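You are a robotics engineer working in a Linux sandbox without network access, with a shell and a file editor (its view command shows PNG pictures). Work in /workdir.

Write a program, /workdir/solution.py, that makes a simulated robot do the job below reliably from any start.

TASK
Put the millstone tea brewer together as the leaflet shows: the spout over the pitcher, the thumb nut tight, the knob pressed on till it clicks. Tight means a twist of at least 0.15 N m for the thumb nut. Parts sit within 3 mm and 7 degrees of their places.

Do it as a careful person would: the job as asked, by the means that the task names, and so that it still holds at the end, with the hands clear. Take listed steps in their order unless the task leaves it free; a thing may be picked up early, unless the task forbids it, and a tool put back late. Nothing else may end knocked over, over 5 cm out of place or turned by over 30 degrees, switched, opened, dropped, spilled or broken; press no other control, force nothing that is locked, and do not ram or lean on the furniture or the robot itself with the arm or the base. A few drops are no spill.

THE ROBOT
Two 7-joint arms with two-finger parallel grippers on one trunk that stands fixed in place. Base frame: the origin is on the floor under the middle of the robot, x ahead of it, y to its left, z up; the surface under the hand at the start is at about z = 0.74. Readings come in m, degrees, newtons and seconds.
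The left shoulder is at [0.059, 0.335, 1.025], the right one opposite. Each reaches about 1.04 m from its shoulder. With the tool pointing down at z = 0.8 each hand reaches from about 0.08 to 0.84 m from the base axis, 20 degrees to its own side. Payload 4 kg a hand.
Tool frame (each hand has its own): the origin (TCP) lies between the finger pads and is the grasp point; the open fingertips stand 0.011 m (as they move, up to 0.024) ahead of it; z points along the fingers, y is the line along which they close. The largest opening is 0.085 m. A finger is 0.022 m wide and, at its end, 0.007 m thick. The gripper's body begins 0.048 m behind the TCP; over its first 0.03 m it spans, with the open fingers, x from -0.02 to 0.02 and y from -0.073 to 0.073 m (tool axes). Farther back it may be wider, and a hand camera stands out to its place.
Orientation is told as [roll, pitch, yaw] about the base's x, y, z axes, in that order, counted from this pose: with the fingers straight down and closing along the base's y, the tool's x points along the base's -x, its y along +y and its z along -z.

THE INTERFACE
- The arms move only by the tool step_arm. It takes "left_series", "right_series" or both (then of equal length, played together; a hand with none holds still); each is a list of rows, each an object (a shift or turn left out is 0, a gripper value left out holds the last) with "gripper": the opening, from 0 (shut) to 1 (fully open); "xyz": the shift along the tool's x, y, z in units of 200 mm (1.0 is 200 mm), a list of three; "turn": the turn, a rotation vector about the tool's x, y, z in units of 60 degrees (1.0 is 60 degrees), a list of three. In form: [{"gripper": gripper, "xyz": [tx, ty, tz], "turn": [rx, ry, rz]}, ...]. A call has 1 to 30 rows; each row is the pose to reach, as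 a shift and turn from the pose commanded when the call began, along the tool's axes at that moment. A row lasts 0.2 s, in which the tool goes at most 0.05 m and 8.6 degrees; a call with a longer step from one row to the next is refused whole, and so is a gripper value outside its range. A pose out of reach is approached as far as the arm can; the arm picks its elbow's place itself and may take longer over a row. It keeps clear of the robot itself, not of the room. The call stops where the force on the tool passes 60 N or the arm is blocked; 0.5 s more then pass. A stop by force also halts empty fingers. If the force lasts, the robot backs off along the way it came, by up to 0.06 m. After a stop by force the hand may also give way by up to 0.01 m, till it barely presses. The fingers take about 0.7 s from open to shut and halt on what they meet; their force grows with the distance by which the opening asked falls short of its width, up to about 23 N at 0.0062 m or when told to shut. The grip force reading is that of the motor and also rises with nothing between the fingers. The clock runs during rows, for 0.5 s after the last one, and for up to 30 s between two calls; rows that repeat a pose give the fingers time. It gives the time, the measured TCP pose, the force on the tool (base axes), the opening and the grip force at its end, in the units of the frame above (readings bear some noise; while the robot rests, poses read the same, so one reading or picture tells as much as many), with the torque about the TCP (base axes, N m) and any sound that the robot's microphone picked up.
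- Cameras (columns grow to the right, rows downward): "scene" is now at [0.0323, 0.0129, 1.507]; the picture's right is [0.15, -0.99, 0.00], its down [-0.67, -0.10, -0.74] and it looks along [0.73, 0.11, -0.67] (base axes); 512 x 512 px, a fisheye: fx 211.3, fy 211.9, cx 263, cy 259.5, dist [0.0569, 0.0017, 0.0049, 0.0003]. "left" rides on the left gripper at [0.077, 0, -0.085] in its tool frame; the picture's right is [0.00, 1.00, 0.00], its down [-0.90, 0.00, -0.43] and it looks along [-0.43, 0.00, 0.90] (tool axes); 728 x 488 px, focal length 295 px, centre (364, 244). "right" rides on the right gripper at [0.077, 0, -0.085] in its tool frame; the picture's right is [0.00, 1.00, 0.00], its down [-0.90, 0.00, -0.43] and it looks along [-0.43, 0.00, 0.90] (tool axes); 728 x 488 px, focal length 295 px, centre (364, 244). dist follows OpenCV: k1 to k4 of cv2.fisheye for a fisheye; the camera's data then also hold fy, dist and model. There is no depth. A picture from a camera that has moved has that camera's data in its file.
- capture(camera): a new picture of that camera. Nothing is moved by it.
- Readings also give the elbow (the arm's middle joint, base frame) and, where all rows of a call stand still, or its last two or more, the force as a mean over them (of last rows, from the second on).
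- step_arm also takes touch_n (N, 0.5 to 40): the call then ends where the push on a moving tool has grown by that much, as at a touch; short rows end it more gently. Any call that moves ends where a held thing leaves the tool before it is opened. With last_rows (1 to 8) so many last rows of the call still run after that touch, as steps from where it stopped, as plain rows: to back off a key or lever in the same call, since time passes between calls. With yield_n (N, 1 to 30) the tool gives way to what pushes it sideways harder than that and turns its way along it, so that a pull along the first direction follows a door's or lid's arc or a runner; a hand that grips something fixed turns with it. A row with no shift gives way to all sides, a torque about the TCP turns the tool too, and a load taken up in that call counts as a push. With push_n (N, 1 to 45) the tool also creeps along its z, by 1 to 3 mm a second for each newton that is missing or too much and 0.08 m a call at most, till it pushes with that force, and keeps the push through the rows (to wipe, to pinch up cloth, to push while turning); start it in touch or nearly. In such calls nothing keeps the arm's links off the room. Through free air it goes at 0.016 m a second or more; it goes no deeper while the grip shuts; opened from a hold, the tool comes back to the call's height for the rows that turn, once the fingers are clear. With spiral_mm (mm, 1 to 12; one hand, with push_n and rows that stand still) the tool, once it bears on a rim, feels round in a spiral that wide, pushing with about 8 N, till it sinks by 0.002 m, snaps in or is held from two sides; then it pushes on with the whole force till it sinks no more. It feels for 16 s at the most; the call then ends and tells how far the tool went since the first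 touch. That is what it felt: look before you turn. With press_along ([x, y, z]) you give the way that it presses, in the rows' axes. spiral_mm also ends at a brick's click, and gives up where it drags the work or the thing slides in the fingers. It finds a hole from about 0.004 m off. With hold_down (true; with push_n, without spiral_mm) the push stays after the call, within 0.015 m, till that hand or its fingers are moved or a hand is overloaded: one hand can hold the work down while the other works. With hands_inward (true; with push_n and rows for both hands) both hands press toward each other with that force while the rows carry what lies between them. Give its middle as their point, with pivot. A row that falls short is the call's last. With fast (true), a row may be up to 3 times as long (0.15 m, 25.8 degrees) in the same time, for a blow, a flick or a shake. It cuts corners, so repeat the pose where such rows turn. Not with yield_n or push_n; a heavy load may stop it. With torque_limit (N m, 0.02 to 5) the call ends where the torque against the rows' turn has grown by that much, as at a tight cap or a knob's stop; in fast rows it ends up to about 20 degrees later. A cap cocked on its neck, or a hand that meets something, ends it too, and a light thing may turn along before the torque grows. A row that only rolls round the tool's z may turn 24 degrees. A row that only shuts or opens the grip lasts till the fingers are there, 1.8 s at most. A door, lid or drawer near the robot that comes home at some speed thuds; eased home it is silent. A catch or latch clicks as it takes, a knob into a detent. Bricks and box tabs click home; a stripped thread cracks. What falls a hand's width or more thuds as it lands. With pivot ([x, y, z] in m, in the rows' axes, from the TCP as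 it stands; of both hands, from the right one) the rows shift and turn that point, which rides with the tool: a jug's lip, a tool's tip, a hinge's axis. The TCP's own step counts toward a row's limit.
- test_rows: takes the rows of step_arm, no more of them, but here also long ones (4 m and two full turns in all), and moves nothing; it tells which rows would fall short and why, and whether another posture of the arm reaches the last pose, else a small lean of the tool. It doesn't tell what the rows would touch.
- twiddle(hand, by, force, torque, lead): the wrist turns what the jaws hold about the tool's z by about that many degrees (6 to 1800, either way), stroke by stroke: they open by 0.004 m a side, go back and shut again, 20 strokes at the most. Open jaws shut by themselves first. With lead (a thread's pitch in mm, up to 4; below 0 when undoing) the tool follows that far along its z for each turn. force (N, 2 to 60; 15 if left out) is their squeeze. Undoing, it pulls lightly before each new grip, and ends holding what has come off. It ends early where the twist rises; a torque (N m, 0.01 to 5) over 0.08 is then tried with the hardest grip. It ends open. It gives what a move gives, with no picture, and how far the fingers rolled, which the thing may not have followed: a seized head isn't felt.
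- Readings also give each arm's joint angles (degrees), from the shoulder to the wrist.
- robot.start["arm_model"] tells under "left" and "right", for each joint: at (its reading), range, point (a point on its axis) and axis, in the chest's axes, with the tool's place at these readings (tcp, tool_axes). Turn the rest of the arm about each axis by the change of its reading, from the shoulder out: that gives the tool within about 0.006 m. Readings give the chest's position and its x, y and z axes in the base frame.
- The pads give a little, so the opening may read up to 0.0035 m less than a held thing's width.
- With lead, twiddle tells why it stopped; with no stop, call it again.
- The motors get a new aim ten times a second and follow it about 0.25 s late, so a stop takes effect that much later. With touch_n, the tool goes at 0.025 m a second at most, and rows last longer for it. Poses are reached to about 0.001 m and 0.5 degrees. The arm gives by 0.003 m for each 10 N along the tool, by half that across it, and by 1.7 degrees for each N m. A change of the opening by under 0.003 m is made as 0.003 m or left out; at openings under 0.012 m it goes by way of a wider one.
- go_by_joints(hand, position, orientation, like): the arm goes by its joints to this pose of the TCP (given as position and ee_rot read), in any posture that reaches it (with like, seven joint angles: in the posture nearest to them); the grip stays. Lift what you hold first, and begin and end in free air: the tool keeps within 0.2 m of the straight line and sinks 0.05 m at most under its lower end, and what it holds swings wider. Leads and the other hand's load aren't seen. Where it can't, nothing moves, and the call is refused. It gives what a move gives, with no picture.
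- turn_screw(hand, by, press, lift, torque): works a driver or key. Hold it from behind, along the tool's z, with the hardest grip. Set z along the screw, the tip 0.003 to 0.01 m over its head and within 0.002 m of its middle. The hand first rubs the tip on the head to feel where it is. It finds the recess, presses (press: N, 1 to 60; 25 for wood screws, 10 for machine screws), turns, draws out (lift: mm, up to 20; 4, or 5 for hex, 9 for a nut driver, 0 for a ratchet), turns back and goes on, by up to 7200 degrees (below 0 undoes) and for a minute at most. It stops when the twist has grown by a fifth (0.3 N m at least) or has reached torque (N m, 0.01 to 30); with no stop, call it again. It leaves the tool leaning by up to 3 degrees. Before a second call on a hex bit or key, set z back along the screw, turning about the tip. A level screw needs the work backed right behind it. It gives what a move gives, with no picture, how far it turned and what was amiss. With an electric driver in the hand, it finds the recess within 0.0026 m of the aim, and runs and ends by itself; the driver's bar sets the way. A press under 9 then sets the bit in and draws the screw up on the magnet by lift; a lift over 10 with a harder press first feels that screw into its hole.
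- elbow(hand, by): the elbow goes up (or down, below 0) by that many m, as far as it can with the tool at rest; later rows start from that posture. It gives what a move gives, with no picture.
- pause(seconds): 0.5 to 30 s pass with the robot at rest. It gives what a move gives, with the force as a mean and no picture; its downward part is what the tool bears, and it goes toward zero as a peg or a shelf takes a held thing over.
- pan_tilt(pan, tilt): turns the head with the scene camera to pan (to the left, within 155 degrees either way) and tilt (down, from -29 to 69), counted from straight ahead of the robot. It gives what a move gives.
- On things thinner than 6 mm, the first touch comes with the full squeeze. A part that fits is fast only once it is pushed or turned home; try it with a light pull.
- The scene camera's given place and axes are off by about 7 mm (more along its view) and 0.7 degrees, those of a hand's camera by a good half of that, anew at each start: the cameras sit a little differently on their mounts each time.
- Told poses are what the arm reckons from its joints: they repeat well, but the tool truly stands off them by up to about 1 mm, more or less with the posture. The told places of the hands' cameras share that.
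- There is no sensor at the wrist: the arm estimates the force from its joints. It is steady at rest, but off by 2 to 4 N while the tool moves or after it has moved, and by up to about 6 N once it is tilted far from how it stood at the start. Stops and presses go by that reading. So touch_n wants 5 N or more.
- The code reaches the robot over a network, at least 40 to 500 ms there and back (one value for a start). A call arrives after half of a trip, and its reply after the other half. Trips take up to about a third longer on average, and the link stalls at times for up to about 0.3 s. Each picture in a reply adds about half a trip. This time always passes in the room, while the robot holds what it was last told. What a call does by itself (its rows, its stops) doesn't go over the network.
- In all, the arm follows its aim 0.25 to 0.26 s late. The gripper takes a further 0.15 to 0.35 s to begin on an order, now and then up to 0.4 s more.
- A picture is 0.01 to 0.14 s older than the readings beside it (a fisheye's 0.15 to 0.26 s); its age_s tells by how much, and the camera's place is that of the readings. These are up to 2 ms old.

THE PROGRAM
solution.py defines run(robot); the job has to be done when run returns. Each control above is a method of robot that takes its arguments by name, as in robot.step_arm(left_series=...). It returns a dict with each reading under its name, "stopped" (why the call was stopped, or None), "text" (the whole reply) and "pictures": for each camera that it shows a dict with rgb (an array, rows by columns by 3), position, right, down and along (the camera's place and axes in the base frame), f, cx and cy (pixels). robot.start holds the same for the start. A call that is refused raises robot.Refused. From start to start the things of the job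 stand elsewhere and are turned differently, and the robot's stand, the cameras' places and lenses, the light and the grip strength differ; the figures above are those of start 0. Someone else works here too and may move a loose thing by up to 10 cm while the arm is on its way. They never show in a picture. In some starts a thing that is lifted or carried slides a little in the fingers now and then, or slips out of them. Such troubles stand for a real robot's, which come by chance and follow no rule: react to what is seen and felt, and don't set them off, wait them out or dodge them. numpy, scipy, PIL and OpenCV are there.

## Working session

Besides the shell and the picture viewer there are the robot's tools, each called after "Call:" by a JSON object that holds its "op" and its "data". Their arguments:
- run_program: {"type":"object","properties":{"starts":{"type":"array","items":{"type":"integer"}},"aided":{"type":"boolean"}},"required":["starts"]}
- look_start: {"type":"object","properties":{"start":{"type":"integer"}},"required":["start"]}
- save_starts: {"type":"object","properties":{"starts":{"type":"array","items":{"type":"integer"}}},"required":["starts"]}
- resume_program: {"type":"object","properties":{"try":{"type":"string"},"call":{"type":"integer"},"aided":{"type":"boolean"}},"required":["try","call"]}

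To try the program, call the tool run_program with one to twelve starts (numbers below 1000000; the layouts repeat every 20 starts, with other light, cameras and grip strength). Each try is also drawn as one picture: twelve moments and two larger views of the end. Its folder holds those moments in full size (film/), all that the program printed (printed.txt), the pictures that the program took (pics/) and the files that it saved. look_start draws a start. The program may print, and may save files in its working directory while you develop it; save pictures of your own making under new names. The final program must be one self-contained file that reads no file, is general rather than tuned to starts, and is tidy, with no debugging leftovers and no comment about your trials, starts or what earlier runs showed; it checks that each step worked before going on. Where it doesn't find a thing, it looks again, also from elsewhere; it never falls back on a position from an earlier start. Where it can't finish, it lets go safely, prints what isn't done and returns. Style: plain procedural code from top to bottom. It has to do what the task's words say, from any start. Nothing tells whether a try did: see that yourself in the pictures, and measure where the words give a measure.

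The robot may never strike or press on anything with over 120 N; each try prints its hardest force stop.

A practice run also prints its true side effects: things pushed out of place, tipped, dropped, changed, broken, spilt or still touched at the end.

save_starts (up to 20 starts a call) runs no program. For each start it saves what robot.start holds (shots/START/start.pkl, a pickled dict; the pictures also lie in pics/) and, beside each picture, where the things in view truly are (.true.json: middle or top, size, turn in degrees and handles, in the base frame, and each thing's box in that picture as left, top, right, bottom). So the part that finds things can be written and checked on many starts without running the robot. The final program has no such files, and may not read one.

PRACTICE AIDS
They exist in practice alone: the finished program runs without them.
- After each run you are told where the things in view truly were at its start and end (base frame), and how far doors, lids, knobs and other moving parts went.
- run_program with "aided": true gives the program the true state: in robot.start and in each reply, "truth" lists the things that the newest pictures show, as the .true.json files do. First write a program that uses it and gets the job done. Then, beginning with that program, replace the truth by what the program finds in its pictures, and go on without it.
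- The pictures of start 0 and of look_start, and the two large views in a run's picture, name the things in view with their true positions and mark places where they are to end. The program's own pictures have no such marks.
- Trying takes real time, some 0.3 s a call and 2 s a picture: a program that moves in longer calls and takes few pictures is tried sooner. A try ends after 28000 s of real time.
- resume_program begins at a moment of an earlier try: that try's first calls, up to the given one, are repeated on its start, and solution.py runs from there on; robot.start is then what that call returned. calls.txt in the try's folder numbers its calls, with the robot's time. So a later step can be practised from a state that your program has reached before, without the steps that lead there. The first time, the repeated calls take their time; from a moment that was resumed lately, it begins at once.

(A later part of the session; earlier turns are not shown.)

```bash
cd /workdir; cat src/40* src/50*
```

```text
# ---------------------------------------------------------------- moving the arms

DOWN = np.diag([-1.0, 1.0, -1.0, 1.0])
SIDE = {"left": 1, "right": -1}
FULL_OPENING = 85.0
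HIGH = 1090.0
UPPER_ARM, FOREARM, WRIST_LENGTH, ARM_REACH = 421.0, 314.0, 310.0, 724.0
WRIST_MIDDLE = 173.0


class Trouble(Exception):
    """A step did not work."""


class Stuck(Exception):
    """The job can't be finished."""


def call(control, **arguments):
    """Runs one of the robot's controls and keeps its readings."""
    try:
        reply = getattr(WORLD["robot"], control)(**arguments)
    except WORLD["robot"].Refused as refusal:
        raise Trouble(f"{control} was refused: {refusal}") from refusal
    if "left_position" in reply:
        WORLD["last"] = reply
    if "snap" in reply["text"] or "click" in reply["text"]:
        WORLD["clicked"] = True
    return reply


def tool_of(hand):
    roll, pitch, yaw = WORLD["last"][hand + "_ee_rot"]
    return pose(*1000 * np.array(WORLD["last"][hand + "_position"]), yaw, pitch, roll) @ DOWN


def width_of(hand):
    return 1000 * WORLD["last"][hand + "_grip_width"]


def held_pose(hand):
    return tool_of(hand) @ WORLD["load"][hand]["grip"]


def lose(name, fallen=False):
    """Notes that a part has to be looked for, and whether it may have tumbled."""
    WORLD["lost"][name] = WORLD["things"].pop(name), fallen


def note_fall(hand):
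    name = WORLD["load"][hand]["name"]
    WORLD["lost"][name] = held_pose(hand), True
    del WORLD["load"][hand]


def upright(x, y, z, yaw):
    """The tool pose with the fingers straight down."""
    return pose(x, y, z, yaw) @ DOWN


def look(hand):
    call("pause", seconds=0.5)
    picture = call("capture", camera=hand)["pictures"][hand]
    return make_view(picture, hand, tool_of(hand), width_of(hand), WORLD["load"].get(hand))


def row_for(start, goal):
    shift, turn = offset(start, goal).reshape(2, 3) @ start[:3, :3]
    return {"xyz": (shift / 200).tolist(), "turn": (turn / 60).tolist()}


def follow(hand, poses, openings=None, **options):
    """Moves through the poses, one a row. Returns the last reply; a stop ends the way."""
    for first in range(0, len(poses), 24):
        start = tool_of(hand)
        rows = [row_for(start, goal) for goal in poses[first:first + 24]]
        for row, width in zip(rows, (openings or [])[first:]):
            row["gripper"], WORLD["shut"][hand] = min(width / FULL_OPENING, 1.0), width == 0
        reply = call("step_arm", **{hand + "_series": rows}, **options)
        load = WORLD["load"].get(hand)
        if load and ("left the tool" in reply["text"] or width_of(hand) < 0.7 * load["width"]):
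            note_fall(hand)
            raise Trouble(f"the {load['name']} slipped from the fingers")
        if reply["stopped"] or "out of reach" in reply["text"]:
            break
    return reply


def in_reach(hand, poses):
    """Whether the arm, from its present posture, can go through the poses."""
    rows = [row_for(tool_of(hand), goal) for goal in poses[::-max(3, len(poses) // 25 + 1)][::-1]]
    for before, row in zip(rows, rows[1:]):
        turn = np.array(row["turn"])
        if np.linalg.norm(turn - before["turn"]) > 3:
            row["turn"] = (turn - 6 * unit(turn)).tolist()
    return "fall short" not in call("test_rows", **{hand + "_series": rows})["text"]


def between(start, goal, step=30.0, yaw_turn=None):
    """Poses from start to goal, at most step mm and 7 degrees apart, turning about the vertical by yaw_turn."""
    yaw_turn = wrap(yaw_of(goal) - yaw_of(start)) if yaw_turn is None else yaw_turn
    spin = np.r_[np.zeros(5), yaw_turn]
    rest = offset(start, nudged(goal, -spin))
    count = int(max(np.linalg.norm(rest[:3]) / step, (abs(yaw_turn) + np.linalg.norm(rest[3:])) / 7)) + 1
    return [nudged(nudged(start, rest * k / count), spin * k / count) for k in range(1, count + 1)]


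def move(hand, goal, step=30.0, **options):
    return follow(hand, between(tool_of(hand), goal, step), **options)


def set_opening(hand, width):
    return follow(hand, [tool_of(hand)] * 2, [width] * 2)


def shoulder_of(hand):
    return np.array([59.0, 335.0 * SIDE[hand], 1025.0])


def to_wrist(hand, tool):
    return apply(tool, [0, 0, -WRIST_LENGTH]) - shoulder_of(hand)


def bearing_of(hand, tool):
    x, y, _ = to_wrist(hand, tool)
    return np.degrees(np.arctan2(y, x))


def arm_for(hand, tool):
    """The directions of the upper arm and the forearm at this tool pose, with the elbow up."""
    way = to_wrist(hand, tool)
    span, ahead = np.linalg.norm(way), unit(way)
    cosine = np.clip((span ** 2 + UPPER_ARM ** 2 - FOREARM ** 2) / (2 * span * UPPER_ARM), -0.999, 0.999)
    upper = cosine * ahead + np.sqrt(1 - cosine ** 2) * unit([0, 0, 1] - ahead[2] * ahead)
    return upper, unit(way - UPPER_ARM * upper)


def winding(hand, tool):
    """How far the wrist is wound from the middle of its range at this tool pose."""
    x, y, _ = arm_for(hand, tool)[1] @ tool[:3, :3]
    return wrap(np.degrees(np.arctan2(-y, -x)) - WRIST_MIDDLE * SIDE[hand])


def winding_now(hand):
    by_joint = -SIDE[hand] * WORLD["last"][hand + "_joint angles"][6]
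    return by_joint + wrap(winding(hand, tool_of(hand)) - by_joint)


def yaw_for(hand, x, y, wound):
    """The yaw at which the left wrist is wound that far over the point, or the right one as its mirror image."""
    return bearing_of(hand, upright(x, y, HIGH, 0)) + (WRIST_MIDDLE + wound) * SIDE[hand]


def gap_to_body(hand, tool):
    """How far the wrist is from the line between the chest and the other shoulder."""
    chest = np.array([0, 0, shoulder_of(hand)[2]])
    wrist, bar = apply(tool, [0, 0, -WRIST_LENGTH]) - chest, shoulder_of(hand) * [1, -1, 1] - chest
    return np.linalg.norm(wrist - bar * np.clip(wrist @ bar / (bar @ bar), 0, 1))


def spare_reach(hand, tool):
    """By how many mm the tool pose lies within reach, with the wrist neither straight nor overbent, the elbow ahead."""
    way, (upper, fore) = to_wrist(hand, tool), arm_for(hand, tool)
    span, inward = np.linalg.norm(way), unit(fore * (fore @ upper) - upper)
    bend = np.degrees(np.arctan2(inward @ tool[:3, 2], fore @ tool[:3, 2]))
    rise = np.degrees(np.arctan2(upper[2], upper @ unit(way * [1, 1, 0])))
    return min(ARM_REACH - span, 3 * (span - 240), 4 * (bend - 3), 5 * (108 - bend), 3 * (95 - rise),
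               gap_to_body(hand, tool) - 145)


def clearance(tool, boxes, cloud):
    """The least distance between boxes that ride with the tool and a cloud of points, up to 50 mm."""
    boxes, points = np.array(boxes, float), apply(inverse(tool), cloud)
    low, high = boxes[:, 0::2], boxes[:, 1::2]
    points = points[np.all((points > low.min(0) - 50) & (points < high.max(0) + 50), axis=1), None]
    gaps = np.maximum(low - points, points - high)
    return (np.linalg.norm(np.maximum(gaps, 0), axis=2) + np.minimum(gaps.max(2), 0)).min(initial=50.0)


def lowest(tool, boxes):
    return tool[2, 3] + (np.reshape(boxes, (-1, 3, 2)) * tool[2, :3, None]).min(2).sum(1).min()


def hand_boxes(width, load=None):
    boxes = finger_boxes(width) + PALM_BOXES + WRIST_BOXES
    if load:
        points = apply(load["grip"], SHAPES[load["name"]]["hull"])
        boxes.append(np.c_[points.min(0), points.max(0)].ravel())
    return boxes


def can_stand(hand, tool, boxes, cloud, margin=13.0):
    return (spare_reach(hand, tool) > margin - 15 and lowest(tool, boxes) > TABLE + margin
            and clearance(tool, boxes, cloud) > margin)


def tracks(hand, goal, step):
    """Ways to the goal as seen from above: straight, or with the turn made on the spot, ever nearer to the robot."""
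    start = tool_of(hand)
    turn = winding(hand, goal) + bearing_of(hand, goal) - winding_now(hand) - bearing_of(hand, start)
    turn += wrap(yaw_of(goal) - yaw_of(start) - turn)
    yield [start] + between(start, goal, step, turn)
    for back in (0, 70, 140):
        via = (start[:3, 3] + goal[:3, 3]) / 2 - back * WORLD["facing"][:3, 0]
        a, b = (pose(*(via - m[:3, 3])) @ m for m in (start, goal))
        yield [start] + between(start, a, step) + between(a, b, step, turn) + between(b, goal, step)


def heights_along(hand, track, boxes, cloud, margin):
    """Heights that clear everything along a track, rising first and sinking last. A load is kept low."""
    ends, needed = (track[0][2, 3], track[-1][2, 3]), []
    for tool in track:
        levels = np.arange(min(ends) if hand in WORLD["load"] else tool[2, 3], max(HIGH, *ends) + 20, 8)
        levels = [*levels, *np.arange(levels[0], min(ends), -8)]
        needed.append(next((z for z in levels if can_stand(hand, at_height(tool, z), boxes, cloud, margin)), np.inf))
    needed = np.max([needed, [ends[0]] + needed[:-1], needed[1:] + [ends[1]]], axis=0)
    return np.minimum(np.maximum.accumulate(needed), np.maximum.accumulate(needed[::-1])[::-1])


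def route(hand, goal, boxes):
    """The lowest clear way to the goal that the arm can follow, or None."""
    cloud, step = obstacles(WORLD["things"]), 20.0 if hand in WORLD["load"] else 35.0
    for margin in (12, 4):
        options = [(heights_along(hand, track, boxes, cloud, margin), track) for track in tracks(hand, goal, step)]
        for heights, track in sorted(options, key=lambda option: option[0].max() + 3 * len(option[1])):
            if heights.max() < np.inf:
                stops = [track[0], *map(at_height, track, heights), goal]
                way = [m for a, b in zip(stops, stops[1:]) if np.abs(offset(a, b)).max() > 0.01
                       for m in between(a, b, 1.3 * step)] or [goal]
                if in_reach(hand, way):
                    return way
    return None


def backed(tool, rise):
    """The tool pose drawn back along the fingers till it has risen that much; more steeply if they lie flat."""
    return at_height(tool @ pose(z=rise / min(tool[2, 2], -0.5)), tool[2, 3] + rise)


def back_out(hand):
    """Draws a leaning hand back till nothing hangs over it or its load."""
    tool, cloud = tool_of(hand), obstacles(WORLD["things"])
    boxes = hand_boxes(width_of(hand), WORLD["load"].get(hand))
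    for rise in range(0, 130, 10):
        if all(clearance(raised(backed(tool, rise), z), boxes, cloud) > 5 for z in range(10, 160, 10)):
            break
    if rise and tilt_of(tool) < 172:
        move(hand, backed(tool, rise), 8)


def fly(hand, goal, opening=None):
    """Takes the hand and its load to the goal, setting its opening on the way. False if it finds no way there."""
    back_out(hand)
    width = max(width_of(hand), 0)
    boxes = hand_boxes(width, WORLD["load"].get(hand)) + finger_boxes(width if opening is None else opening)
    way = route(hand, goal, boxes)
    if way is None:
        return False
    early = sum(apart(m, tool_of(hand)) < 0.01 for m in way[:-1])
    reply = follow(hand, way, None if opening is None else [width] * early + [opening] * (len(way) - early))
    if reply["stopped"]:
        raise Trouble(f"the {hand} hand was stopped: {reply['stopped']}")
    return np.abs(offset(tool_of(hand), goal)).max() < 6


def regain_posture(hand):
    """Takes an arm that finds no way on high over the table, and there into the posture in which it began."""
    home = upright(330, 250 * SIDE[hand], HIGH, 40 * SIDE[hand])
    for ahead, aside in (0, 0), (40, 20), (0, 50), (-40, 0):
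        if tool_of(hand)[2, 3] < HIGH - 20:
            move(hand, pose(ahead, aside * SIDE[hand], 30) @ tool_of(hand), 10)
            move(hand, at_height(tool_of(hand), HIGH))
    if tool_of(hand)[2, 3] > HIGH - 80:
        move(hand, pose(*offset(tool_of(hand), home)[:3]) @ tool_of(hand))
        call("go_by_joints", hand=hand, position=(home[:3, 3] / 1000).tolist(), orientation=[0, 0, yaw_of(home)],
             like=WORLD["robot"].start[hand + "_joint angles"])


def rest_poses(hand):
    """Tool poses beside the robot, those well clear of the wall first."""
    poses = [pose(*shoulder_of(hand)[:2], yaw=bearing * SIDE[hand]) @ upright(out, 0, z, 60 * SIDE[hand])
             for out, z, bearing in [(320, 960, 60), (300, 950, 80), (400, 1000, 50)]]
    return sorted(poses, key=lambda tool: -clearance(tool, hand_boxes(FULL_OPENING), obstacles({})))


def make_room(hand):
    """Only one hand is over the table at a time: the other goes to rest at its side."""
    other = WORLD["working"]
    if other not in (hand, None) and not any(fly(other, tool) for tool in rest_poses(other)):
        regain_posture(other)
        if not any(fly(other, tool) for tool in rest_poses(other)):
            raise Trouble(f"the {other} hand can't make room")
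    WORLD["working"] = hand


def try_travel(hand, goal, opening=None):
    make_room(hand)
    return fly(hand, goal, opening)


def travel(hand, goal, opening=None):
    if not try_travel(hand, goal, opening):
        regain_posture(hand)
        raise Trouble(f"the {hand} hand has no clear way")


def viewpoint(point, height, yaw, behind=30.0):
    """The tool pose, that high over a point, whose camera stands that far short of the point."""
    return upright(*point[:2], point[2] + height, yaw) @ pose(x=behind - 77)


def look_from(hand, tools, opening=None, margin=13.0):
    """The view from the first of these tool poses that the hand can get to, in a list; empty if there is none."""
    boxes, cloud = hand_boxes(opening or width_of(hand), WORLD["load"].get(hand)), obstacles(WORLD["things"])
    for tool in islice((t for t in tools if can_stand(hand, t, boxes, cloud, margin)), 0, 9, 4):
        if try_travel(hand, tool, opening):
            return [look(hand)]
    return []


# ---------------------------------------------------------------- looking over the table

PARTS = ("pillar", "pitcher", "cup", "bed", "washer", "nut", "bowl", "basket", "lid", "handle", "knob")


def area_round(where, reach):
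    x, y = where[:2, 3]
    return max(x - reach, WORK_AREA[0]), min(x + reach, WORK_AREA[1]), y - reach, y + reach


def loose_parts():
    held = [load["name"] for load in WORLD["load"].values()]
    return [name for name in PARTS if name not in WORLD["done"] + held]


def find_base():
    """Looks down from above the leaflet's top till the base and the leaflet's plane are found."""
    views = []
    for hand in HANDS:
        move(hand, at_height(tool_of(hand), HIGH - 20))
    for spots in ([("right", 450, -250), ("left", 450, 200), ("left", 400, 0)],
                  [("left", 330, 100), ("left", 520, 300), ("left", 400, 420), ("right", 480, -50)]):
        for hand, x, y in spots:
            travel(hand, upright(x, y, HIGH, yaw_for(hand, x, y, -150)))
            views.append(look(hand))
        base, sure = find_slab(views, "base", WORK_AREA)
        if sure > 0.45:
            break
    else:
        raise Trouble("the base is not in sight")
    leaflet, _ = find_leaflet(views, base)
    face = [(-4, y, z) for y in np.arange(-700, 500, 10) for z in np.linspace(0, LEAFLET_LENGTH + 6, 30)]
    wall = [(10, y, z) for y in np.arange(-1000, 1000, 40) for z in np.arange(-280, 480, 40)]
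    WORLD["scenery"] += [apply(leaflet, face), apply(leaflet @ pose(z=LEAFLET_LENGTH, pitch=-LEAFLET_LEAN), wall)]
    WORLD.update(leaflet=leaflet, facing=pose(*base[:3, 3], yaw_of(leaflet)))
    WORLD["things"]["base"] = base
    return views


def look_over(hand, spots, height=190.0):
    """A view of each spot (a point, and how far the wrist is wound), or from as near to it as the arm gets."""
    views = []
    for spot, wound in spots:
        inward = unit(np.array([380 - spot[0], 100 * SIDE[hand] - spot[1], 0]))
        points = [spot + pull * inward for pull in range(0, 300, 20)]
        tools = (viewpoint(point, height + lift, yaw_for(hand, *point[:2], wound), behind=60)
                 for point in points for lift in (0, 40, 80))
        views += look_from(hand, tools, FULL_OPENING, 25)
    if not views:
        regain_posture(hand)
        raise Trouble(f"the {hand} hand gets to no place to look from")
    return views


def look_round(hand, where, height):
    """Views of one place from four sides, beginning with the nearer end of the wrist's range."""
    windings = (-140, -55, 30, 115)[::1 if winding_now(hand) * SIDE[hand] < 0 else -1]
    return look_over(hand, [(where[:3, 3], wound) for wound in windings], height)


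def tour(hand):
    """Views of the base and what stands round it, from several sides. A camera's first tour calibrates it."""
    stops = (-60, 180, -150), (-60, 0, -145), (-60, -220, -110), (-30, -220, -30), (-70, -60, 45), (-50, 120, 100)
    views = look_over(hand, [(apply(WORLD["facing"], [x, y * SIDE[hand], 0]), wound) for x, y, wound in stops])
    if hand not in WORLD["calibrated"]:
        calibrate(hand, views, WORLD["things"])
        WORLD["calibrated"].add(hand)
    return views


def note_clutter(views):
    """Adds the coloured boxes that are no part of the brewer to what the hands keep off."""
    points = plan_points(area_round(WORLD["facing"], 560), TABLE + 30, 8.0)
    points = points[plan_colour(views, points, "vivid") > 0.6]
    for name, where in WORLD["things"].items():
        points = points[np.linalg.norm(points[:, :2] - where[:2, 3], axis=1) > SHAPES[name]["radius"] + 30]
    WORLD["scenery"] += [points + [0, 0, 14], points - [0, 0, 10]]
    WORLD["clutter"] = points


def find_holder(views, area):
    holder, sure = find_slab(views, "holder", area)
    if sure > 0.45:
        WORLD["things"]["holder"] = refine(views, "holder", holder, STANDING, {})


def survey():
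    """Finds the base, the leaflet, the holder and the parts, and calibrates the left camera on them."""
    things, high_views = WORLD["things"], find_base()
    views = tour("left") + [view for view in high_views if view["hand"] == "left"]
    area = area_round(things["base"], 400)
    find_holder(views, area)
    find_parts(views, PARTS, area)
    calibrate("left", views, things)
    missing = [name for name in PARTS if name not in things]
    if missing:
        find_parts(views + tour("right"), missing, area_round(things["base"], 480))
    note_clutter(views + [view for view in high_views if view["hand"] == "right"])
    spread = cv2.convexHull(np.float32([where[:2, 3] for where in things.values()]))
    WORLD["spots"] = [p for p in plan_points(area, TABLE, 15.0).reshape(-1, 3)
                      if cv2.pointPolygonTest(spread, tuple(p[:2]), False) > 0]


def is_gone(view, name, where):
    """Whether the view should show the thing there, and doesn't."""
    things = WORLD["things"]
    if len(outline(view, name, where, things)[0]) < 80 or apart(where, camera_of(view)) > 300:
        return False
    return support([view], name, search([view], name, [where], level_grid(3, 1.5), things), things) < 0.2


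def note_changes(views):
    """Loses the loose parts that most of the views miss, and tells which. The holder is found anew at once."""
    things = WORLD["things"]
    gone = [name for name in loose_parts() + ["holder"]
            if name in things and sum(is_gone(view, name, things[name]) for view in views) > len(views) / 3]
    if "holder" in gone:
        find_holder(views, area_round(things[gone.pop()], 200))
    for name in gone:
        lose(name)
    return gone


def expect_no_change(views):
    gone = note_changes(views)
    if gone:
        raise Trouble(f"the {gone[0]} is not where it was")


def find_in_seat(views, name):
    """Enters a part that has dropped right into its seat. False if it hasn't."""
    if FITS[name]["on"] in ["base"] + WORLD["done"]:
        seat, miss = misfit(views, name)
        if miss is not None and belief(views, name, nudged(seat, miss), WORLD["things"]) > 0.55:
            WORLD["things"][name] = nudged(seat, miss)
    return name in WORLD["things"]


def confirm(hand, name):
    """Looks from close by how a part lies that may have tumbled. False if it isn't there after all."""
    middle = middle_of(name, WORLD["things"][name])
    find_fallen(look_round(hand, middle, 115), name, area_round(middle, CELL / 2 - 1), 0.3)
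    return name in WORLD["things"]


def seek(name):
    """Looks for a part round its last place, then over the whole table, with one hand and then the other."""
    things, views = WORLD["things"], []
    was, fallen = WORLD["lost"].pop(name, (WORLD["facing"], False))
    near, far = sorted(HANDS, key=lambda hand: hand != WORLD["working"])
    for hand, everywhere in (near, False), (near, True), (far, True):
        views += tour(hand) if everywhere else look_round(hand, at_height(was, TABLE), 215)
        area = area_round(things["base"], 450) if everywhere else area_round(was, 174)
        note_changes(views)
        if fallen and find_in_seat(views, name):
            break
        find_parts(views, [name], area)
        if name in things and (not fallen or confirm(hand, name)):
            break
        find_fallen(views, name, area, 0.25)
        if name in things and confirm(hand, name):
            break
    if "ends_alike" in SHAPES[name] and name in things and things[name][:3, 2] @ was[:3, 2] < -0.2:
        things[name] = turned_over(name, things[name])


def follow_base():
    """Finds the base anew, and with it the parts that are mounted on it."""
    things, views = WORLD["things"], tour(WORLD["working"])
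    found, _ = find_slab(views, "base", area_round(things["base"], 280))
    found = found @ pose(yaw=180 * (abs(wrap(yaw_of(found) - yaw_of(things["base"]))) > 90))
    found = refine(views, "base", found, STANDING, {}, reaches=(6, 4, 2, 1.5))
    moved = {name: found @ inverse(things["base"]) @ things[name] for name in ["base"] + WORLD["done"]}
    if support(views, "base", found, moved) > 0.45:
        things.update(moved)
    note_changes(views)


def find_what_moved(needed):
    if WORLD.pop("base moved", False):
        follow_base()
    if needed not in WORLD["things"]:
        seek(needed)
    for name in list(WORLD["lost"]):
        seek(name)
    if needed not in WORLD["things"]:
        raise Stuck(f"the {needed} is nowhere in sight")


def begin(robot):
    for shape in SHAPES.values():
        prepare_shape(shape)
    WORLD.update(robot=robot, last=robot.start, mount={hand: np.eye(4) for hand in HANDS}, calibrated=set(),
                 things={}, lost={}, load={}, scenery=[np.zeros((0, 3))], facing=np.eye(4), working=None, done=[],
                 shut=dict.fromkeys(HANDS, False))
```

```bash
cd /workdir; cat dev/joints.py; python3 dev/joints.py runs/036_start47 left 0 25; cat dev/hooks.py | head -80
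```

```text
import sys,pickle
L=pickle.load(open(sys.argv[1]+'/log.pkl','rb')); h=sys.argv[2]; last=None
for n,c,a,r in L['calls']:
    if int(sys.argv[3])<=n<=int(sys.argv[4]) and c!='pause':
        s=([round(1000*x) for x in r[h+'_position']],round(r[h+'_ee_rot'][2]),[round(x) for x in r[h+'_joint angles']],[round(1000*x) for x in r[h+'_elbow']])
        if last is None or max(abs(p-q) for p,q in zip(s[2],last))>8: print(n,*s); last=s[2]
1 [433, 328, 1070] 0 [123, -42, 76, 94, 41, 96, 134] [222, 557, 1341]
10 [449, 200, 1091] 4 [147, -38, 87, 84, 38, 96, 121] [277, 459, 1361]
21 [330, 250, 1089] 4 [119, -33, 62, 104, 29, 93, 116] [177, 525, 1379]
22 [330, 250, 1090] 40 [94, -15, 62, 104, 13, 84, 106] [77, 433, 1433]
24 [220, 611, 959] 120 [55, -36, 87, 117, 38, 70, 76] [-67, 533, 1371]


# ======== development hooks
import pickle as _pk, time as _time, traceback as _tb
np.set_printoptions(suppress=True, linewidth=200, precision=1)
_LOG = dict(views=[], calls=[], marks=[])
_TRUTH = {}
def _truth(r):
    for t in r.get('truth') or []:
        n = t['name'].split()[-1]
        if n in SHAPES and 'size' in t: _TRUTH[n] = t
_call = call
def call(control, **a):
    r = _call(control, **a); _truth(r); _LOG['n'] = _LOG.get('n', 0) + 1
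    if control == 'test_rows':
        if 'short' in r['text']: print('   #%d' % _LOG['n'], 'TEST', r['text'][:150])
        return r
    extra = [l for l in r['text'].split('\n') if not l.startswith(('left_', 'right_', 'chest', 'head', 'clock', 'left joints', 'right joints'))]
    _LOG['calls'].append((_LOG['n'], control, {k: v for k, v in a.items() if 'series' not in k}, {k: v for k, v in r.items() if k not in ('pictures',)}))
    if extra:
        h = WORLD['working'] or 'left'
        print('   #%d' % _LOG['n'], control, {k: v for k, v in a.items() if 'series' not in k}, r[h + '_position'], r[h + '_wrist_force'], r[h + '_wrist_torque'], r[h + '_grip_width'], ' | '.join(extra).replace("; the commanded pose now lies on the row's line, as far along as the tool got", '').replace('the force on the tool changed by as much as was asked', 'touch'))
    return r
def look(hand):
    call("pause", seconds=0.5)
    r = WORLD["robot"].capture(camera=hand); _truth(r); _LOG['n'] += 1
    pic = r["pictures"][hand]
    _LOG['views'].append(dict(n=_LOG['n'], pic={k: v for k, v in pic.items() if k != 'rgb'}, hand=hand, tool=tool_of(hand), width=width_of(hand), truth=r.get('truth'),
        tag='<'.join(f.name for f in _tb.extract_stack()[-2:-5:-1]), things=dict(WORLD['things']), load={h: dict(l) for h, l in WORLD['load'].items()}, mount=dict(WORLD['mount']), done=list(WORLD['done'])))
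    return make_view(pic, hand, tool_of(hand), width_of(hand), WORLD["load"].get(hand))
def dbg(*a):
    print('#%d v%d' % (_LOG.get('n', 0), len(_LOG['views']) - 1), *[np.r_[x[:3, 3], yaw_of(x), tilt_of(x)] if getattr(x, 'shape', 0) == (4, 4) else round(float(x), 2) if isinstance(x, (float, np.floating)) else x for x in a])
def tr(*names):
    return ' '.join('T:%s %s y%.0f t%.0f' % (n, np.round(1000*np.r_[t['centre'][:2], t['foot_top_z'][0]]).astype(int), t['yaw'], t['tilt']) for n in names for t in [_TRUTH.get(n)] if t)
def te(n, w):
    t = _TRUTH.get(n)
    if not t: return ''
    b = SHAPES[n]['bounds']
    return 'TE %s t%.0f y%.0f' % (1000 * np.array(t['centre']) - apply(w, (b[0::2] + b[1::2]) / 2 * [n != 'pitcher', 1, 1]), t['tilt'], wrap(t['yaw'] - yaw_of(w), SHAPES[n]['period'] or 1e-3))
def mark(tag):
    _LOG['marks'].append((tag, _LOG.get('n', 0), _pk.dumps({k: v for k, v in WORLD.items() if k not in ('robot', 'last')}))); dbg('MARK', tag, WORLD['last']['clock'])
def _judge():
    T = {n: pose(1000 * t['centre'][0], 1000 * t['centre'][1], 1000 * t['foot_top_z'][0], t['yaw']) @ pose(x=-{'bed': 12.4, 'bowl': 11.5}.get(n, 0)) for n, t in _TRUTH.items()}
    if 'base' not in T: return ''
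    N, bad = {'base': T['base']}, []
    for n in PARTS:
        N[n] = seat_of(n, N); e = offset(N[n], T[n])[:3]; y = wrap(yaw_of(T[n]) - yaw_of(N[n]), SHAPES[n]['period'] or 1e-3)
        if np.linalg.norm(e) > 2.3 or abs(y) > 4.5 or _TRUTH[n]['tilt'] > 3: bad.append('%s %s y%.0f t%.0f' % (n, e, y, _TRUTH[n]['tilt']))
    return 'JUDGE ' + ('; '.join(bad[:4]) or 'ok')
_run = run
def run(robot):
    _truth(robot.start); t = _time.time()
    try: _run(robot)
    except Exception as e: print(_tb.format_exc()); _print('EXC', repr(e))
    finally:
        _LOG['world'] = {k: v for k, v in WORLD.items() if k not in ('robot', 'last')}
        _pk.dump(_LOG, open('log.pkl', 'wb')); _OUT.close(); _print('real', round(_time.time() - t), 'cpu', round(_time.process_time()), 'done', len(WORLD['done']), _last[0], _judge())
_OUT = open('dbg.txt', 'w'); _print = print
import re as _re
_last = ['']
def print(*a): _last[0] = a[0][:60] if isinstance(a[0], str) else ''; _print(_re.sub(' +', ' ', ' '.join(map(str, a))).replace('[ ', '['), file=_OUT, flush=True)
```

```bash
cd /workdir; cat src/60* src/70*
```

```text
# ---------------------------------------------------------------- choosing grasps

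PLAY, LEAST_PLAY, LIFT = 18.0, 6.0, 16.0

# Where on the pads a part may be held: how far to the side of their middle, and how far behind their tips.
HOLDS = [(0, 10), (0, 4), (3, 3), (-3, 3), (7.5, 4), (-7.5, 4), (8.5, 1.5), (-8.5, 1.5)]


def obstacles_at_turn_of(name):
    """What the hand will have to keep off once all earlier parts are in place."""
    things = dict(WORLD["things"])
    for earlier in PARTS[:PARTS.index(name)]:
        things[earlier] = seat_of(earlier, things)
    return obstacles(things, name)


def is_endwise(grasp):
    return abs(grasp[2, 1]) > 0.7


def span_of(name, grasp):
    """How wide the part is between the pads in this grasp."""
    return SHAPES[name]["height"] if is_endwise(grasp) else FITS[name]["width"]


def heading_of(where):
    """The way in which a part's axis leans."""
    return np.degrees(np.arctan2(where[1, 2], where[0, 2]))


def straight_grasps(name):
    """Tool poses, in the part's frame, by which it is taken along its axis."""
    fit = FITS[name]
    z, wall = fit["tips"] + reach_of_tips(fit["width"]), fit.get("wall", 0)
    options = [pose(yaw=yaw) @ upright(0, y, z, 0) for yaw in range(0, 360, 10) for y in {-wall, wall}]
    return [g for g in options if abs(g[0, 1]) <= np.cos(np.radians(fit.get("shun", 0))) + 1e-6 or g[0, 3] < -1]


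def leaning_grasps(name, where):
    """Tool poses, in the part's frame, that lean any way with the fingers closing across its axis; and their risks."""
    fit, heading, lying, options = FITS[name], heading_of(where), 6 < tilt_of(where) < 174, []
    for (x, bite), z, yaw, lean, spin in product(HOLDS, fit["girths"], range(0, 360, 180 if lying else 20),
                                                 range(-66, 67, 11), (0, 12, -12, 25, -25) if lying else [0]):
        pads = pose(*apply(where, [0, 0, z]), heading + yaw, lean) @ DOWN
        tool = pads @ pose(x, 0, bite - reach_of_tips(fit["width"]))
        risk = 11 + abs(x) + 24 / bite + abs(spin) / 2 + abs(z - fit["girths"][0]) / 4
        options.append((pose(yaw=spin) @ inverse(where) @ tool, risk))
    shut, ajar = hand_boxes(fit["width"]), hand_boxes(fit["width"] + 7)
    return [(grasp, risk) for grasp, risk in options
            if lowest(where @ grasp, shut) > TABLE and clearance(grasp, ajar, SHAPES[name]["cloud"]) > 1.5]


def endwise_grasps(name, where):
    """Tool poses, in the part's frame, that take a lying part by its two ends; and their risks."""
    height, levels = SHAPES[name]["height"], apply(where, SHAPES[name]["hull"])[:, 2]
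    if abs(tilt_of(where) - 90) > 12 or height > FULL_OPENING - PLAY:
        return []
    z = max(levels.max() - 18, levels.min() + 1) + reach_of_tips(height)
    tools = [upright(*middle_of(name, where)[:2, 3], z, heading_of(where) + yaw) for yaw in (90, -90)]
    return [(inverse(where) @ tool @ pose(x=x), 45 + abs(x)) for tool in tools for x in (0, 3.5, -3.5, 7, -7)]


def merit(hand, tool, width, cloud):
    """How well the hand can work at this pose; -inf where it can't."""
    boxes, wound = hand_boxes(width), abs(winding(hand, tool))
    spare = min(spare_reach(hand, tool), spare_reach(hand, backed(tool, 70)))
    if spare < 0 or wound > 160 or lowest(tool, boxes) < TABLE - 0.4:
        return -np.inf
    cloud = cloud[cloud[:, 2] > lowest(tool, boxes)]
    room = clearance(tool, boxes, cloud)
    if room < 1.5 or any(clearance(m, boxes, cloud) < 1 for m in (raised(tool, LIFT), backed(tool, 40))):
        return -np.inf
    return min(room, 20) + min(room, 8) + min(spare, 50) / 4 - max(0, wound - 120) / 4


def favour(hand, tool):
    """A bonus for the hand that is at work, and a penalty for a grasp like one that has been tried in vain."""
    tries = sum(other == hand and np.abs(offset(tool, tried)).max() < 25 for other, tried in WORLD["tried"])
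    return 3 * (hand == WORLD["working"]) + 6 * (hand in WORLD["calibrated"]) - 12 * tries


def plan_mounting(name):
    """The best hand and grasp for taking the part to its seat, and the turn at which it goes there; or None."""
    where, cloud, width = WORLD["things"][name], obstacles(WORLD["things"], name), FITS[name]["width"]
    best, best_score, known = None, -np.inf, {}
    for hand, grasp in product(HANDS, straight_grasps(name)):
        taking = favour(hand, where @ grasp) + merit(hand, where @ grasp, width + PLAY, cloud)
        for yaw in range(0, 360, SHAPES[name]["period"] or 10) if taking > -np.inf else ():
            tool = seat_of(name) @ pose(yaw=yaw) @ grasp
            key = hand, tuple(np.round(tool, 2).ravel())
            if key not in known:
                known[key] = merit(hand, tool, width + 10, cloud) - abs(winding(hand, tool)) / 100
            score = taking + known[key] - abs(winding(hand, tool) - winding(hand, where @ grasp)) / 40
            if score > best_score:
                best, best_score = (hand, grasp, pose(yaw=yaw)), score
    return best


def footings(name, grasp):
    """The ways in which a part held so can be let go on the table: upright, on its side, upside down."""
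    places, squat = [], SHAPES[name]["height"] < 0.55 * FITS[name]["width"]
    if is_endwise(grasp):
        ways = [(DOWN @ inverse(grasp), 7)]
    else:
        ways = [(nudged(pose(), np.r_[0, 0, 0, tilt * unit(grasp[:3, 1] * [1, 1, 0])]), drop)
                for tilt, drop in ((0, 7 if squat else 1.5), (85, 7), (-85, 7), (180, 1.5))]
    for attitude, drop in ways:
        foot = apply(attitude, SHAPES[name]["hull"])[:, 2].min()
        fingers = lowest(attitude @ grasp, hand_boxes(span_of(name, grasp)))
        if tilt_of(attitude @ grasp) > 105 and foot - fingers < drop:
            places.append(pose(*-middle_of(name, attitude)[:2, 3], TABLE - min(foot, fingers)) @ attitude)
    return places


def flatness(tool):
    """A penalty for fingers that lean by more than 45 degrees."""
    return 0.6 * max(0, 135 - tilt_of(tool))


def plan_moving(name):
    """The best hand and grasp for moving the part to a free spot and righting it; or None."""
    where, cloud = WORLD["things"][name], obstacles(WORLD["things"], name)
    options = [(grasp @ pose(x=x), tilt_of(where) / 4 + 2.5 * abs(x))
               for x in (0, 4, -4, 8, -8) for grasp in straight_grasps(name) if x == 0 or "wall" not in FITS[name]]
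    best, best_score = None, -np.inf
    for hand, (grasp, risk) in product(HANDS, options + leaning_grasps(name, where) + endwise_grasps(name, where)):
        tool, opening = where @ grasp, span_of(name, grasp) + LEAST_PLAY
        score = favour(hand, tool) + merit(hand, tool, opening, cloud) - risk - flatness(tool)
        if score > best_score:
            score -= min((tilt_of(place) / 2 + flatness(place @ grasp) for place in footings(name, grasp)),
                         default=np.inf)
            if score > best_score:
                best, best_score = (hand, grasp), score
    return best


def is_in_the_way(name):
    """Whether a loose part lies on the base, or will be hard to get at once the earlier parts are in place."""
    where, cloud = WORLD["things"][name], obstacles_at_turn_of(name)
    x, y, _ = apply(inverse(WORLD["things"]["base"]) @ where, SHAPES[name]["hull"]).T
    if np.any((np.abs(x) < 106) & (np.abs(y) < 46)):
        return True
    return tilt_of(where) > 6 or all(merit(hand, where @ grasp, FITS[name]["width"] + PLAY, cloud) < 20
                                     for hand, grasp in product(HANDS, straight_grasps(name)))


# ---------------------------------------------------------------- taking parts

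def view_from_above(hand, hover, opening=None):
    """A view with the camera nearly over what lies under the hover pose, if the hand can stand there."""
    tools = (raised(hover @ pose(x=-back), lift) for back in (60, 40, 20, 0) for lift in range(0, 120, 15))
    return look_from(hand, tools, opening)


def view_from_hover(hand, hover, opening=None):
    """A view from the hover pose, or from as much higher as it takes to be clear."""
    views = look_from(hand, (raised(hover, lift) for lift in range(0, 100, 10)), opening)
    if not views:
        travel(hand, hover, opening)
    return views or [look(hand)]


def relocate(views, name):
    """Measures a thing anew near its last place. False if it isn't there."""
    things = WORLD["things"]
    was, period, lying = things[name], SHAPES[name]["period"], tilt_of(things[name]) > 6
    where = search(views, name, [was], level_grid(4, 0.8), things)
    guesses = turns_within(where, 10 if period and not lying else 0, 2.5)
    slack = (5, 5, 0.2, 0.01, 0.01, 3 if period or lying else 0.01)
    where = with_lip_found(views, name, best_fit(views, name, guesses, slack, things, reaches=(2.5, 1.5)))
    dbg('relocate', name, where, support(views, name, where, things), offset(was, where)[[0,1,5]], te(name, where))
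    if support(views, name, where, things) < 0.35 or is_gone(views[-1], name, where):
        return False
    things[name] = at_height(where, was[2, 3])
    return True


def fit_in_hand(view, name, grip, reaches=(3, 2, 1.5)):
    """The pose in the fingers that fits the picture best, near the given one."""
    tool = view["tool"]
    if "wall" in FITS[name]:
        guesses, slack = [tool @ pose(yaw=a) @ grip for a in (0, -2, 2, -4, 4)], (5, 5, 5, 5, 15, 10)
    elif "boxes" in SHAPES[name]:
        guesses, slack = turns_within(tool @ grip, 9, 3), (4, 4, 4, 5, 15, 5)
    else:
        guesses, slack = [tool @ grip], (3, 1, 3, 1, 15, 3 if SHAPES[name]["period"] else 0.01)
    return inverse(tool) @ best_fit([view], name, guesses, slack, {}, axes=tool[:3, :3], reaches=reaches)


def depth_of_grasp(tool, name):
    """How far the fingers reach below the top of the part."""
    top = apply(WORLD["things"][name], SHAPES[name]["hull"])[:, 2].max()
    return top - lowest(tool, finger_boxes(FITS[name]["width"]))


def opening_for(name, grasp):
    """How wide the fingers can be open round the part without nearing its neighbours."""
    cloud, width = obstacles(WORLD["things"], name), span_of(name, grasp)
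    tool, boxes = WORLD["things"][name] @ grasp, hand_boxes(width)
    return width + np.clip(1.2 * clearance(tool, boxes, cloud[cloud[:, 2] > lowest(tool, boxes)]), LEAST_PLAY, PLAY)


def reach_for(hand, name, grasp):
    """Looks at the part from close by and lowers the open fingers round it."""
    things = WORLD["things"]
    if hand not in WORLD["calibrated"]:
        tour(hand)
    tool = things[name] @ grasp
    depth, opening = depth_of_grasp(tool, name), opening_for(name, grasp)
    WORLD["tried"].append((hand, tool))
    hover = upright(*backed(tool, depth + 18)[:3, 3], yaw_of(tool))
    views = view_from_above(hand, at_height(hover, max(hover[2, 3], TABLE + 130)), opening)
    expect_no_change(views)
    views += view_from_hover(hand, backed(tool, depth + 18), opening)
    expect_no_change(views[-1:])
    if not relocate(views, name):
        lose(name)
        raise Trouble(f"the {name} is not where it was")
    if np.linalg.norm(offset(tool, things[name] @ grasp)[3:]) > 20:
        raise Trouble(f"the {name} is not turned as it was")
    tool = things[name] @ grasp
    move(hand, backed(tool, depth + 8), 15)
    if move(hand, backed(tool, 4), 5, touch_n=8)["stopped"]:
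        raise Trouble(f"the fingers met something beside the {name}")
    move(hand, tool, 2)
    if tool_of(hand)[2, 3] > tool[2, 3] + 0.5:
        move(hand, tool, 2)
    if np.abs(offset(tool_of(hand), tool)).max() > 3:
        raise Trouble(f"the {hand} hand does not get to the {name}")


def pick(hand, name, grasp):
    """Takes the part, notes how it sits in the fingers and lifts it a little."""
    things, fit = WORLD["things"], FITS[name]
    reach_for(hand, name, grasp)
    tool = things[name] @ grasp
    set_opening(hand, 0)
    if abs(width_of(hand) - span_of(name, grasp)) > 3.5:
        lose(name, fallen=True)
        raise Trouble(f"the fingers did not close on the {name}")
    view = look(hand)
    across = view["tool"][:3, 1]
    centred = pose(*across * offset(tool, view["tool"])[:3].dot(across)) @ things.pop(name)
    slack = (1, 1, 0.05, 0.05, 0.05, 2 if SHAPES[name]["period"] else 0.01)
    grip = inverse(view["tool"]) @ refine([view], name, centred, slack, {}, reaches=(3, 2))
    seen = fit_in_hand(view, name, grip)
    WORLD["load"][hand] = dict(name=name, grip=seen if "wall" in fit else grip, seen=seen, width=width_of(hand),
                               exact=exactness([view], name, view["tool"] @ seen, {}))
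    dbg('grip', name, width_of(hand), offset(inverse(grasp), grip), offset(grip, seen), WORLD["load"][hand]["exact"], tool)
    if move(hand, raised(tool_of(hand), LIFT), 8)["stopped"]:
        raise Trouble(f"the {name} did not come up with the hand")


def slid_grips(view, name, grip):
    """The likeliest poses to which the part may have slid or swung between the pads."""
    tool = view["tool"]
    pivot = tool @ pose(*apply(grip, [0, 0, FITS[name]["girths"][0]])) if FITS[name]["girths"] else tool
    swings = [*product((0, -5, 5, -10, 10), (0, -3, 3, -6, 6)), *product((-16, 16, -24, 24, -33, 33, -43, 43), [0])]
    shifts = np.array([x * tool[:3, 0] + z * tool[:3, 2] for x in range(-6, 7) for z in np.arange(-4, 18, 0.5)])
    swung = [pivot @ pose(pitch=pitch, roll=roll) @ inverse(pivot) @ tool @ grip for pitch, roll in swings]
    guesses = [search([view], name, [guess], shifts, {}, 0.2) for guess in swung]
    guesses.sort(key=lambda guess: -support([view], name, guess, {}))
    return [fit_in_hand(view, name, inverse(tool) @ guess, (6, 4, 2, 1.5)) for guess in guesses[:10]]


def check_grip(hand, view):
    """Takes note if the part has slid in the fingers. One that has swung far has to be taken anew."""
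    load, tool = WORLD["load"][hand], view["tool"]
    name, before = load["name"], load["seen"]

    def exact(grip):
        return exactness([view], name, tool @ grip, {})

    seen = fit_in_hand(view, name, before)
    if exact(seen) < 0.8 * load["exact"]:
        slid = max(slid_grips(view, name, before), key=exact)
        dbg('SLIDE?', offset(before, slid), exact(slid), exact(seen))
        if exact(slid) > exact(seen) + 0.11:
            seen = slid
    then, now = (project(view, apply(tool @ grip, SHAPES[name]["hull"])) for grip in (before, seen))
    dbg('check', name, width_of(hand), offset(before, seen), np.linalg.norm(now - then, axis=1).max(), exact(before), exact(seen), te(name, tool @ load['grip']))
    if "wall" in FITS[name] or np.linalg.norm(now - then, axis=1).max() > 2.0:
        load.update(grip=seen @ inverse(before) @ load["grip"], seen=seen)
    if np.linalg.norm(offset(before, seen)[3:]) > 14 or exact(seen) < 0.33 * load["exact"]:
        raise Trouble(f"the {name} has swung in the fingers")


# ---------------------------------------------------------------- placing parts

def bring(hand, where, step, **options):
    """Moves what the hand holds straight to that pose."""
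    return move(hand, where @ inverse(WORLD["load"][hand]["grip"]), step, **options)


def draw_back(hand, name):
    """Opens the fingers a little and lifts them clear of the part."""
    set_opening(hand, max(width_of(hand), span_of(name, inverse(WORLD["things"][name]) @ tool_of(hand)) + 10))
    move(hand, backed(tool_of(hand), depth_of_grasp(tool_of(hand), name) + 22), 10)


def let_go(hand, where):
    name = WORLD["load"].pop(hand)["name"]
    WORLD["things"][name] = where
    draw_back(hand, name)


def free_place(hand):
    """A pose on the table for the held part, near by, with room round it now and later; upright if that can be."""
    load, here = WORLD["load"][hand], held_pose(hand)
    name, grasp = load["name"], inverse(load["grip"])
    cloud = np.vstack([obstacles(WORLD["things"]), obstacles_at_turn_of(name)])
    low = cloud[cloud[:, 2] < TABLE + 200]

    def appeal(spot):
        room = (np.linalg.norm(low[:, :2] - spot[:2], axis=1) - (low[:, 2] - TABLE) / 8).min() - SHAPES[name]["radius"]
        spare = min(spare_reach(h, upright(*spot[:2], TABLE + z, 0)) for h in HANDS for z in (30, 130))
        return min(room, 45) + 3 * min(room, 9) + min(spare, 20) / 4 - np.linalg.norm(spot[:2] - here[:2, 3]) / 25

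    def worth(place):
        tool = place @ grasp
        swing = abs(winding(hand, tool) - winding_now(hand))
        room = min(clearance(place, [SHAPES[name]["bounds"]], low), 0) * (tilt_of(place) > 6)
        return merit(hand, raised(tool, 3), width_of(hand) + 10, cloud) + 5 * room - swing / 30 - tilt_of(place)

    spots = sorted(((appeal(spot), *spot[:2]) for spot in WORLD["spots"]), reverse=True)
    options = [(rating, pose(x, y, yaw=yaw) @ rest) for rest in footings(name, grasp)[:2]
               for rating, x, y in spots[:30] + spots[30:120:4] for yaw in range(0, 360, 30)]
    scores = [rating / 2 + worth(place) for rating, place in options]
    if max(scores, default=-np.inf) == -np.inf:
        raise Trouble(f"there is no room to set the {name} down")
    return options[np.argmax(scores)][1]


def put_down(hand):
    """Sets the held part on a free spot of the table."""
    load, place = WORLD["load"][hand], free_place(hand)
    travel(hand, raised(place, 20) @ inverse(load["grip"]))
    check_grip(hand, look(hand))
    bring(hand, raised(place, 8), 8)
    bring(hand, raised(place, -1), 2, touch_n=6)
    let_go(hand, place)
    if tilt_of(place) > 6:
        lose(load["name"], fallen=True)


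def aim(hand, name, turn):
    """Carries the part over its seat, measures both and lines it up just above. Returns the seat."""
    fit, load = FITS[name], WORLD["load"][hand]
    hover = raised(seat_of(name) @ turn @ inverse(load["grip"]), fit["depth"] + 25)
    views = view_from_above(hand, hover) + view_from_hover(hand, hover)
    check_grip(hand, views[-1])
    if not relocate(views, fit["on"]):
        WORLD["base moved"] = True
        raise Trouble(f"the {fit['on']} is not where it was")
    seat = seat_of(name) @ turn
    if name in ("basket", "lid"):
        seat = pose(*np.clip(offset(seat, WORLD["things"]["nut"])[:2], -0.5, 0.5)) @ seat
    for gap in (10, 6, 3):
        bring(hand, raised(seat, fit["depth"] + gap), 8)
    return seat


def insert(hand, name, turn):
    """Lowers the part into its seat, feeling for it if it rests on the rim, and lets it go."""
    for _ in range(3):
        rest = raised(aim(hand, name, turn), FITS[name].get("proud", 0))
        bring(hand, raised(rest, FITS[name].get("short", -1)), 3, touch_n=6)
        dbg('down', offset(rest, held_pose(hand)))
        if offset(rest, held_pose(hand))[2] > 1.5:
            follow(hand, [tool_of(hand)] * 3, push_n=7, spiral_mm=2.5)
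            dbg('spiral', offset(rest, held_pose(hand)))
        check_grip(hand, look(hand))
        miss = offset(rest, held_pose(hand))
        if miss[2] < 2.0:
            if name in ("pitcher", "bowl") and abs(miss[5]) > 1.5:
                bring(hand, rest, 2)
            return let_go(hand, rest @ inverse(turn))
        move(hand, raised(tool_of(hand), FITS[name]["depth"] + 10), 5)
    raise Trouble(f"the {name} does not go into its seat")


def screw_down(hand, grasp):
    """Runs the nut down the stud and tightens it to well over the twist asked for, twice."""
    if not WORLD["screwed"] and offset(seat_of("nut"), WORLD["things"]["nut"])[2] < 2.5:
        WORLD["things"]["nut"] = turned_over("nut", WORLD["things"]["nut"])
        raise Trouble("the nut slid down without catching the thread, so it is upside down")
    reach_for(hand, "nut", grasp)
    WORLD["screwed"] = True
    home, stops = seat_of("nut") @ grasp, 0
    for torque in [0.3] * 6 + [0.22] * 3:
        stopped = call("twiddle", hand=hand, by=700, force=20, torque=torque, lead=1.0)["stopped"] or ""
        stops = stops + 1 if "twist" in stopped else 0
        dbg('twiddle', offset(home, tool_of(hand)), stopped)
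        if stops == 2 or "nothing" in stopped:
            break
        move(hand, upright(*raised(home, 2)[:3, 3], yaw_of(tool_of(hand))))
    draw_back(hand, "nut")
    if stops < 2:
        raise Trouble("the nut does not come tight")


def press_home(hand, grasp):
    """Presses on the knob's top with the shut fingertips till it clicks."""
    where = WORLD["things"]["knob"]
    touching = upright(*apply(where, [0, 0, SHAPES["knob"]["height"] + reach_of_tips(0)]), yaw_of(where @ grasp))
    travel(hand, raised(touching, 20), 0)
    for force in (24, 32, 40):
        move(hand, raised(touching, 4), 8)
        move(hand, raised(touching, -4 - 0.35 * force), 1.2, touch_n=force)
        move(hand, raised(tool_of(hand), 30), 5)
        if WORLD["clicked"]:
            return
    raise Trouble("the knob did not click")


def inspect(hand, name, proud=0.0):
    """Looks whether a part that was let go sits in its seat, and notes its pose."""
    things = WORLD["things"]
    views = [look(hand)] + view_from_above(hand, tool_of(hand))
    seat, miss = misfit(views, name)
    if not is_seated(miss, proud):
        views = look_round(hand, seat, 110)
        seat, miss = misfit(views, name)
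    if miss is None:
        lose(name, fallen=True)
        raise Trouble(f"the {name} is not in its seat")
    if not is_seated(miss, proud):
        things[name] = nudged(seat, miss)
        raise Trouble(f"the {name} does not sit right")
    things[name] = nudged(seat, [*miss[:2], np.clip(miss[2], 0, proud), 0, 0, miss[5]])
    relocate(views, name)


def centre_lid(hand, grasp):
    """Shifts the lid by its knob onto the pillar's axis where the play of bowl, basket and lid has added up."""
    things = WORLD["things"]
    for _ in range(2):
        if apart(things["knob"], things["nut"]) > 1.4:
            reach_for(hand, "knob", grasp)
            set_opening(hand, 0)
            move(hand, pose(*offset(things["knob"], things["nut"])[:2]) @ things["knob"] @ grasp, 1)
            draw_back(hand, "knob")
            inspect(hand, "knob")


# ---------------------------------------------------------------- the job

def set_aside(name):
    """Moves a part to a free spot and rights it as far as one grasp allows. False if no hand can take it."""
    choice, tumbled = plan_moving(name), tilt_of(WORLD["things"][name]) > 6
    if choice:
        pick(choice[0], name, choice[1])
        put_down(choice[0])
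        if tumbled and name in WORLD["things"]:
            lose(name, fallen=True)
    return bool(choice)


def is_on_stud(name):
    x, y, z = offset(seat_of(name), WORLD["things"][name])[:3]
    return np.hypot(x, y) < 3 and z < FITS[name]["proud"] + 3.5


def advance(name):
    """Brings a part to its seat, or at least to where that can be done from."""
    things, proud = WORLD["things"], FITS[name].get("proud", 0)
    find_what_moved(name)
    for other in loose_parts():
        if other != name and other in things and other not in WORLD["set aside"] and is_in_the_way(other):
            WORLD["set aside"].add(other)
            set_aside(other)
            find_what_moved(name)
    choice = plan_mounting(name) if tilt_of(things[name]) < 6 else None
    if choice is None:
        if not set_aside(name):
            lose(name, fallen=True)
            raise Trouble(f"no hand can take the {name} from where it is")
        return
    hand, grasp, turn = choice
    if not (proud and is_on_stud(name)):
        pick(hand, name, grasp)
        insert(hand, name, turn)
        inspect(hand, name, proud)
    if name == "nut":
        screw_down(hand, grasp)
    if name == "knob":
        press_home(hand, grasp)
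    if proud:
        inspect(hand, name)
    if name == "knob":
        centre_lid(hand, grasp)
    WORLD["done"].append(name)


def lower_and_open(hand):
    """Lowers whatever is between the fingers till it rests on something, opens them and lifts them clear."""
    tool, width, cloud = tool_of(hand), max(width_of(hand), 0), obstacles(WORLD["things"])
    load = WORLD["load"].get(hand)
    if load:
        note_fall(hand)
    if WORLD["shut"][hand] and width > 2:
        steps = (raised(tool, -z) for z in range(4, 200, 4))
        way = list(takewhile(lambda m: can_stand(hand, m, hand_boxes(width), cloud, 2), steps))
        follow(hand, [tool] + way, touch_n=6)
    if WORLD["shut"][hand]:
        set_opening(hand, width + 12)
    back_out(hand)
    move(hand, at_height(tool_of(hand), np.clip(tool[2, 3] + 30, TABLE + 130, HIGH)), 10)


def recover():
    """After a step that went wrong: sets down what the hand still holds, and lifts it clear."""
    hand = WORLD["working"]
    if hand in WORLD["load"]:
        try:
            return put_down(hand)
        except Trouble as trouble:
            print(trouble)
    lower_and_open(hand)


def mount(name):
    """Keeps at a part till it is in its seat."""
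    WORLD.update({"tried": [], "set aside": set(), "screwed": False, "clicked": False})
    for _ in range(9):
        try:
            advance(name)
        except Trouble as trouble:
            print(f"{trouble}; trying again")
            recover()
        if name in WORLD["done"]:
            return
    raise Stuck(f"the {name} could not be placed")


def shifted_parts():
    """Looks round the finished brewer and tells which of the parts in sight no longer sit right."""
    hand = WORLD["working"]
    views = look_round(hand, WORLD["things"]["bed"] @ pose(x=40), 170)
    return [name for name in ("cup", "pitcher", "bed", "bowl", "lid", "handle", "knob")
            if not is_seated(misfit(views, name)[1], leeway=1.5)]


def run(robot):
    begin(robot)
    try:
        survey()
        for name in PARTS:
            mark(name)
            mount(name)
        for name in shifted_parts():
            WORLD["done"].remove(name)
            if name in ("cup", "handle"):
                lose(name, fallen=True)
                mount(name)
    except (Trouble, Stuck) as trouble:
        print(f"Stopped: {trouble}")
    try:
        if WORLD["working"] in WORLD["load"]:
            lower_and_open(WORLD["working"])
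        make_room(None)
    except Trouble as trouble:
        print(trouble)
    undone = [name for name in PARTS if name not in WORLD["done"]]
    print("Not done: " + ", ".join(undone) if undone else "The brewer is put together.")
```

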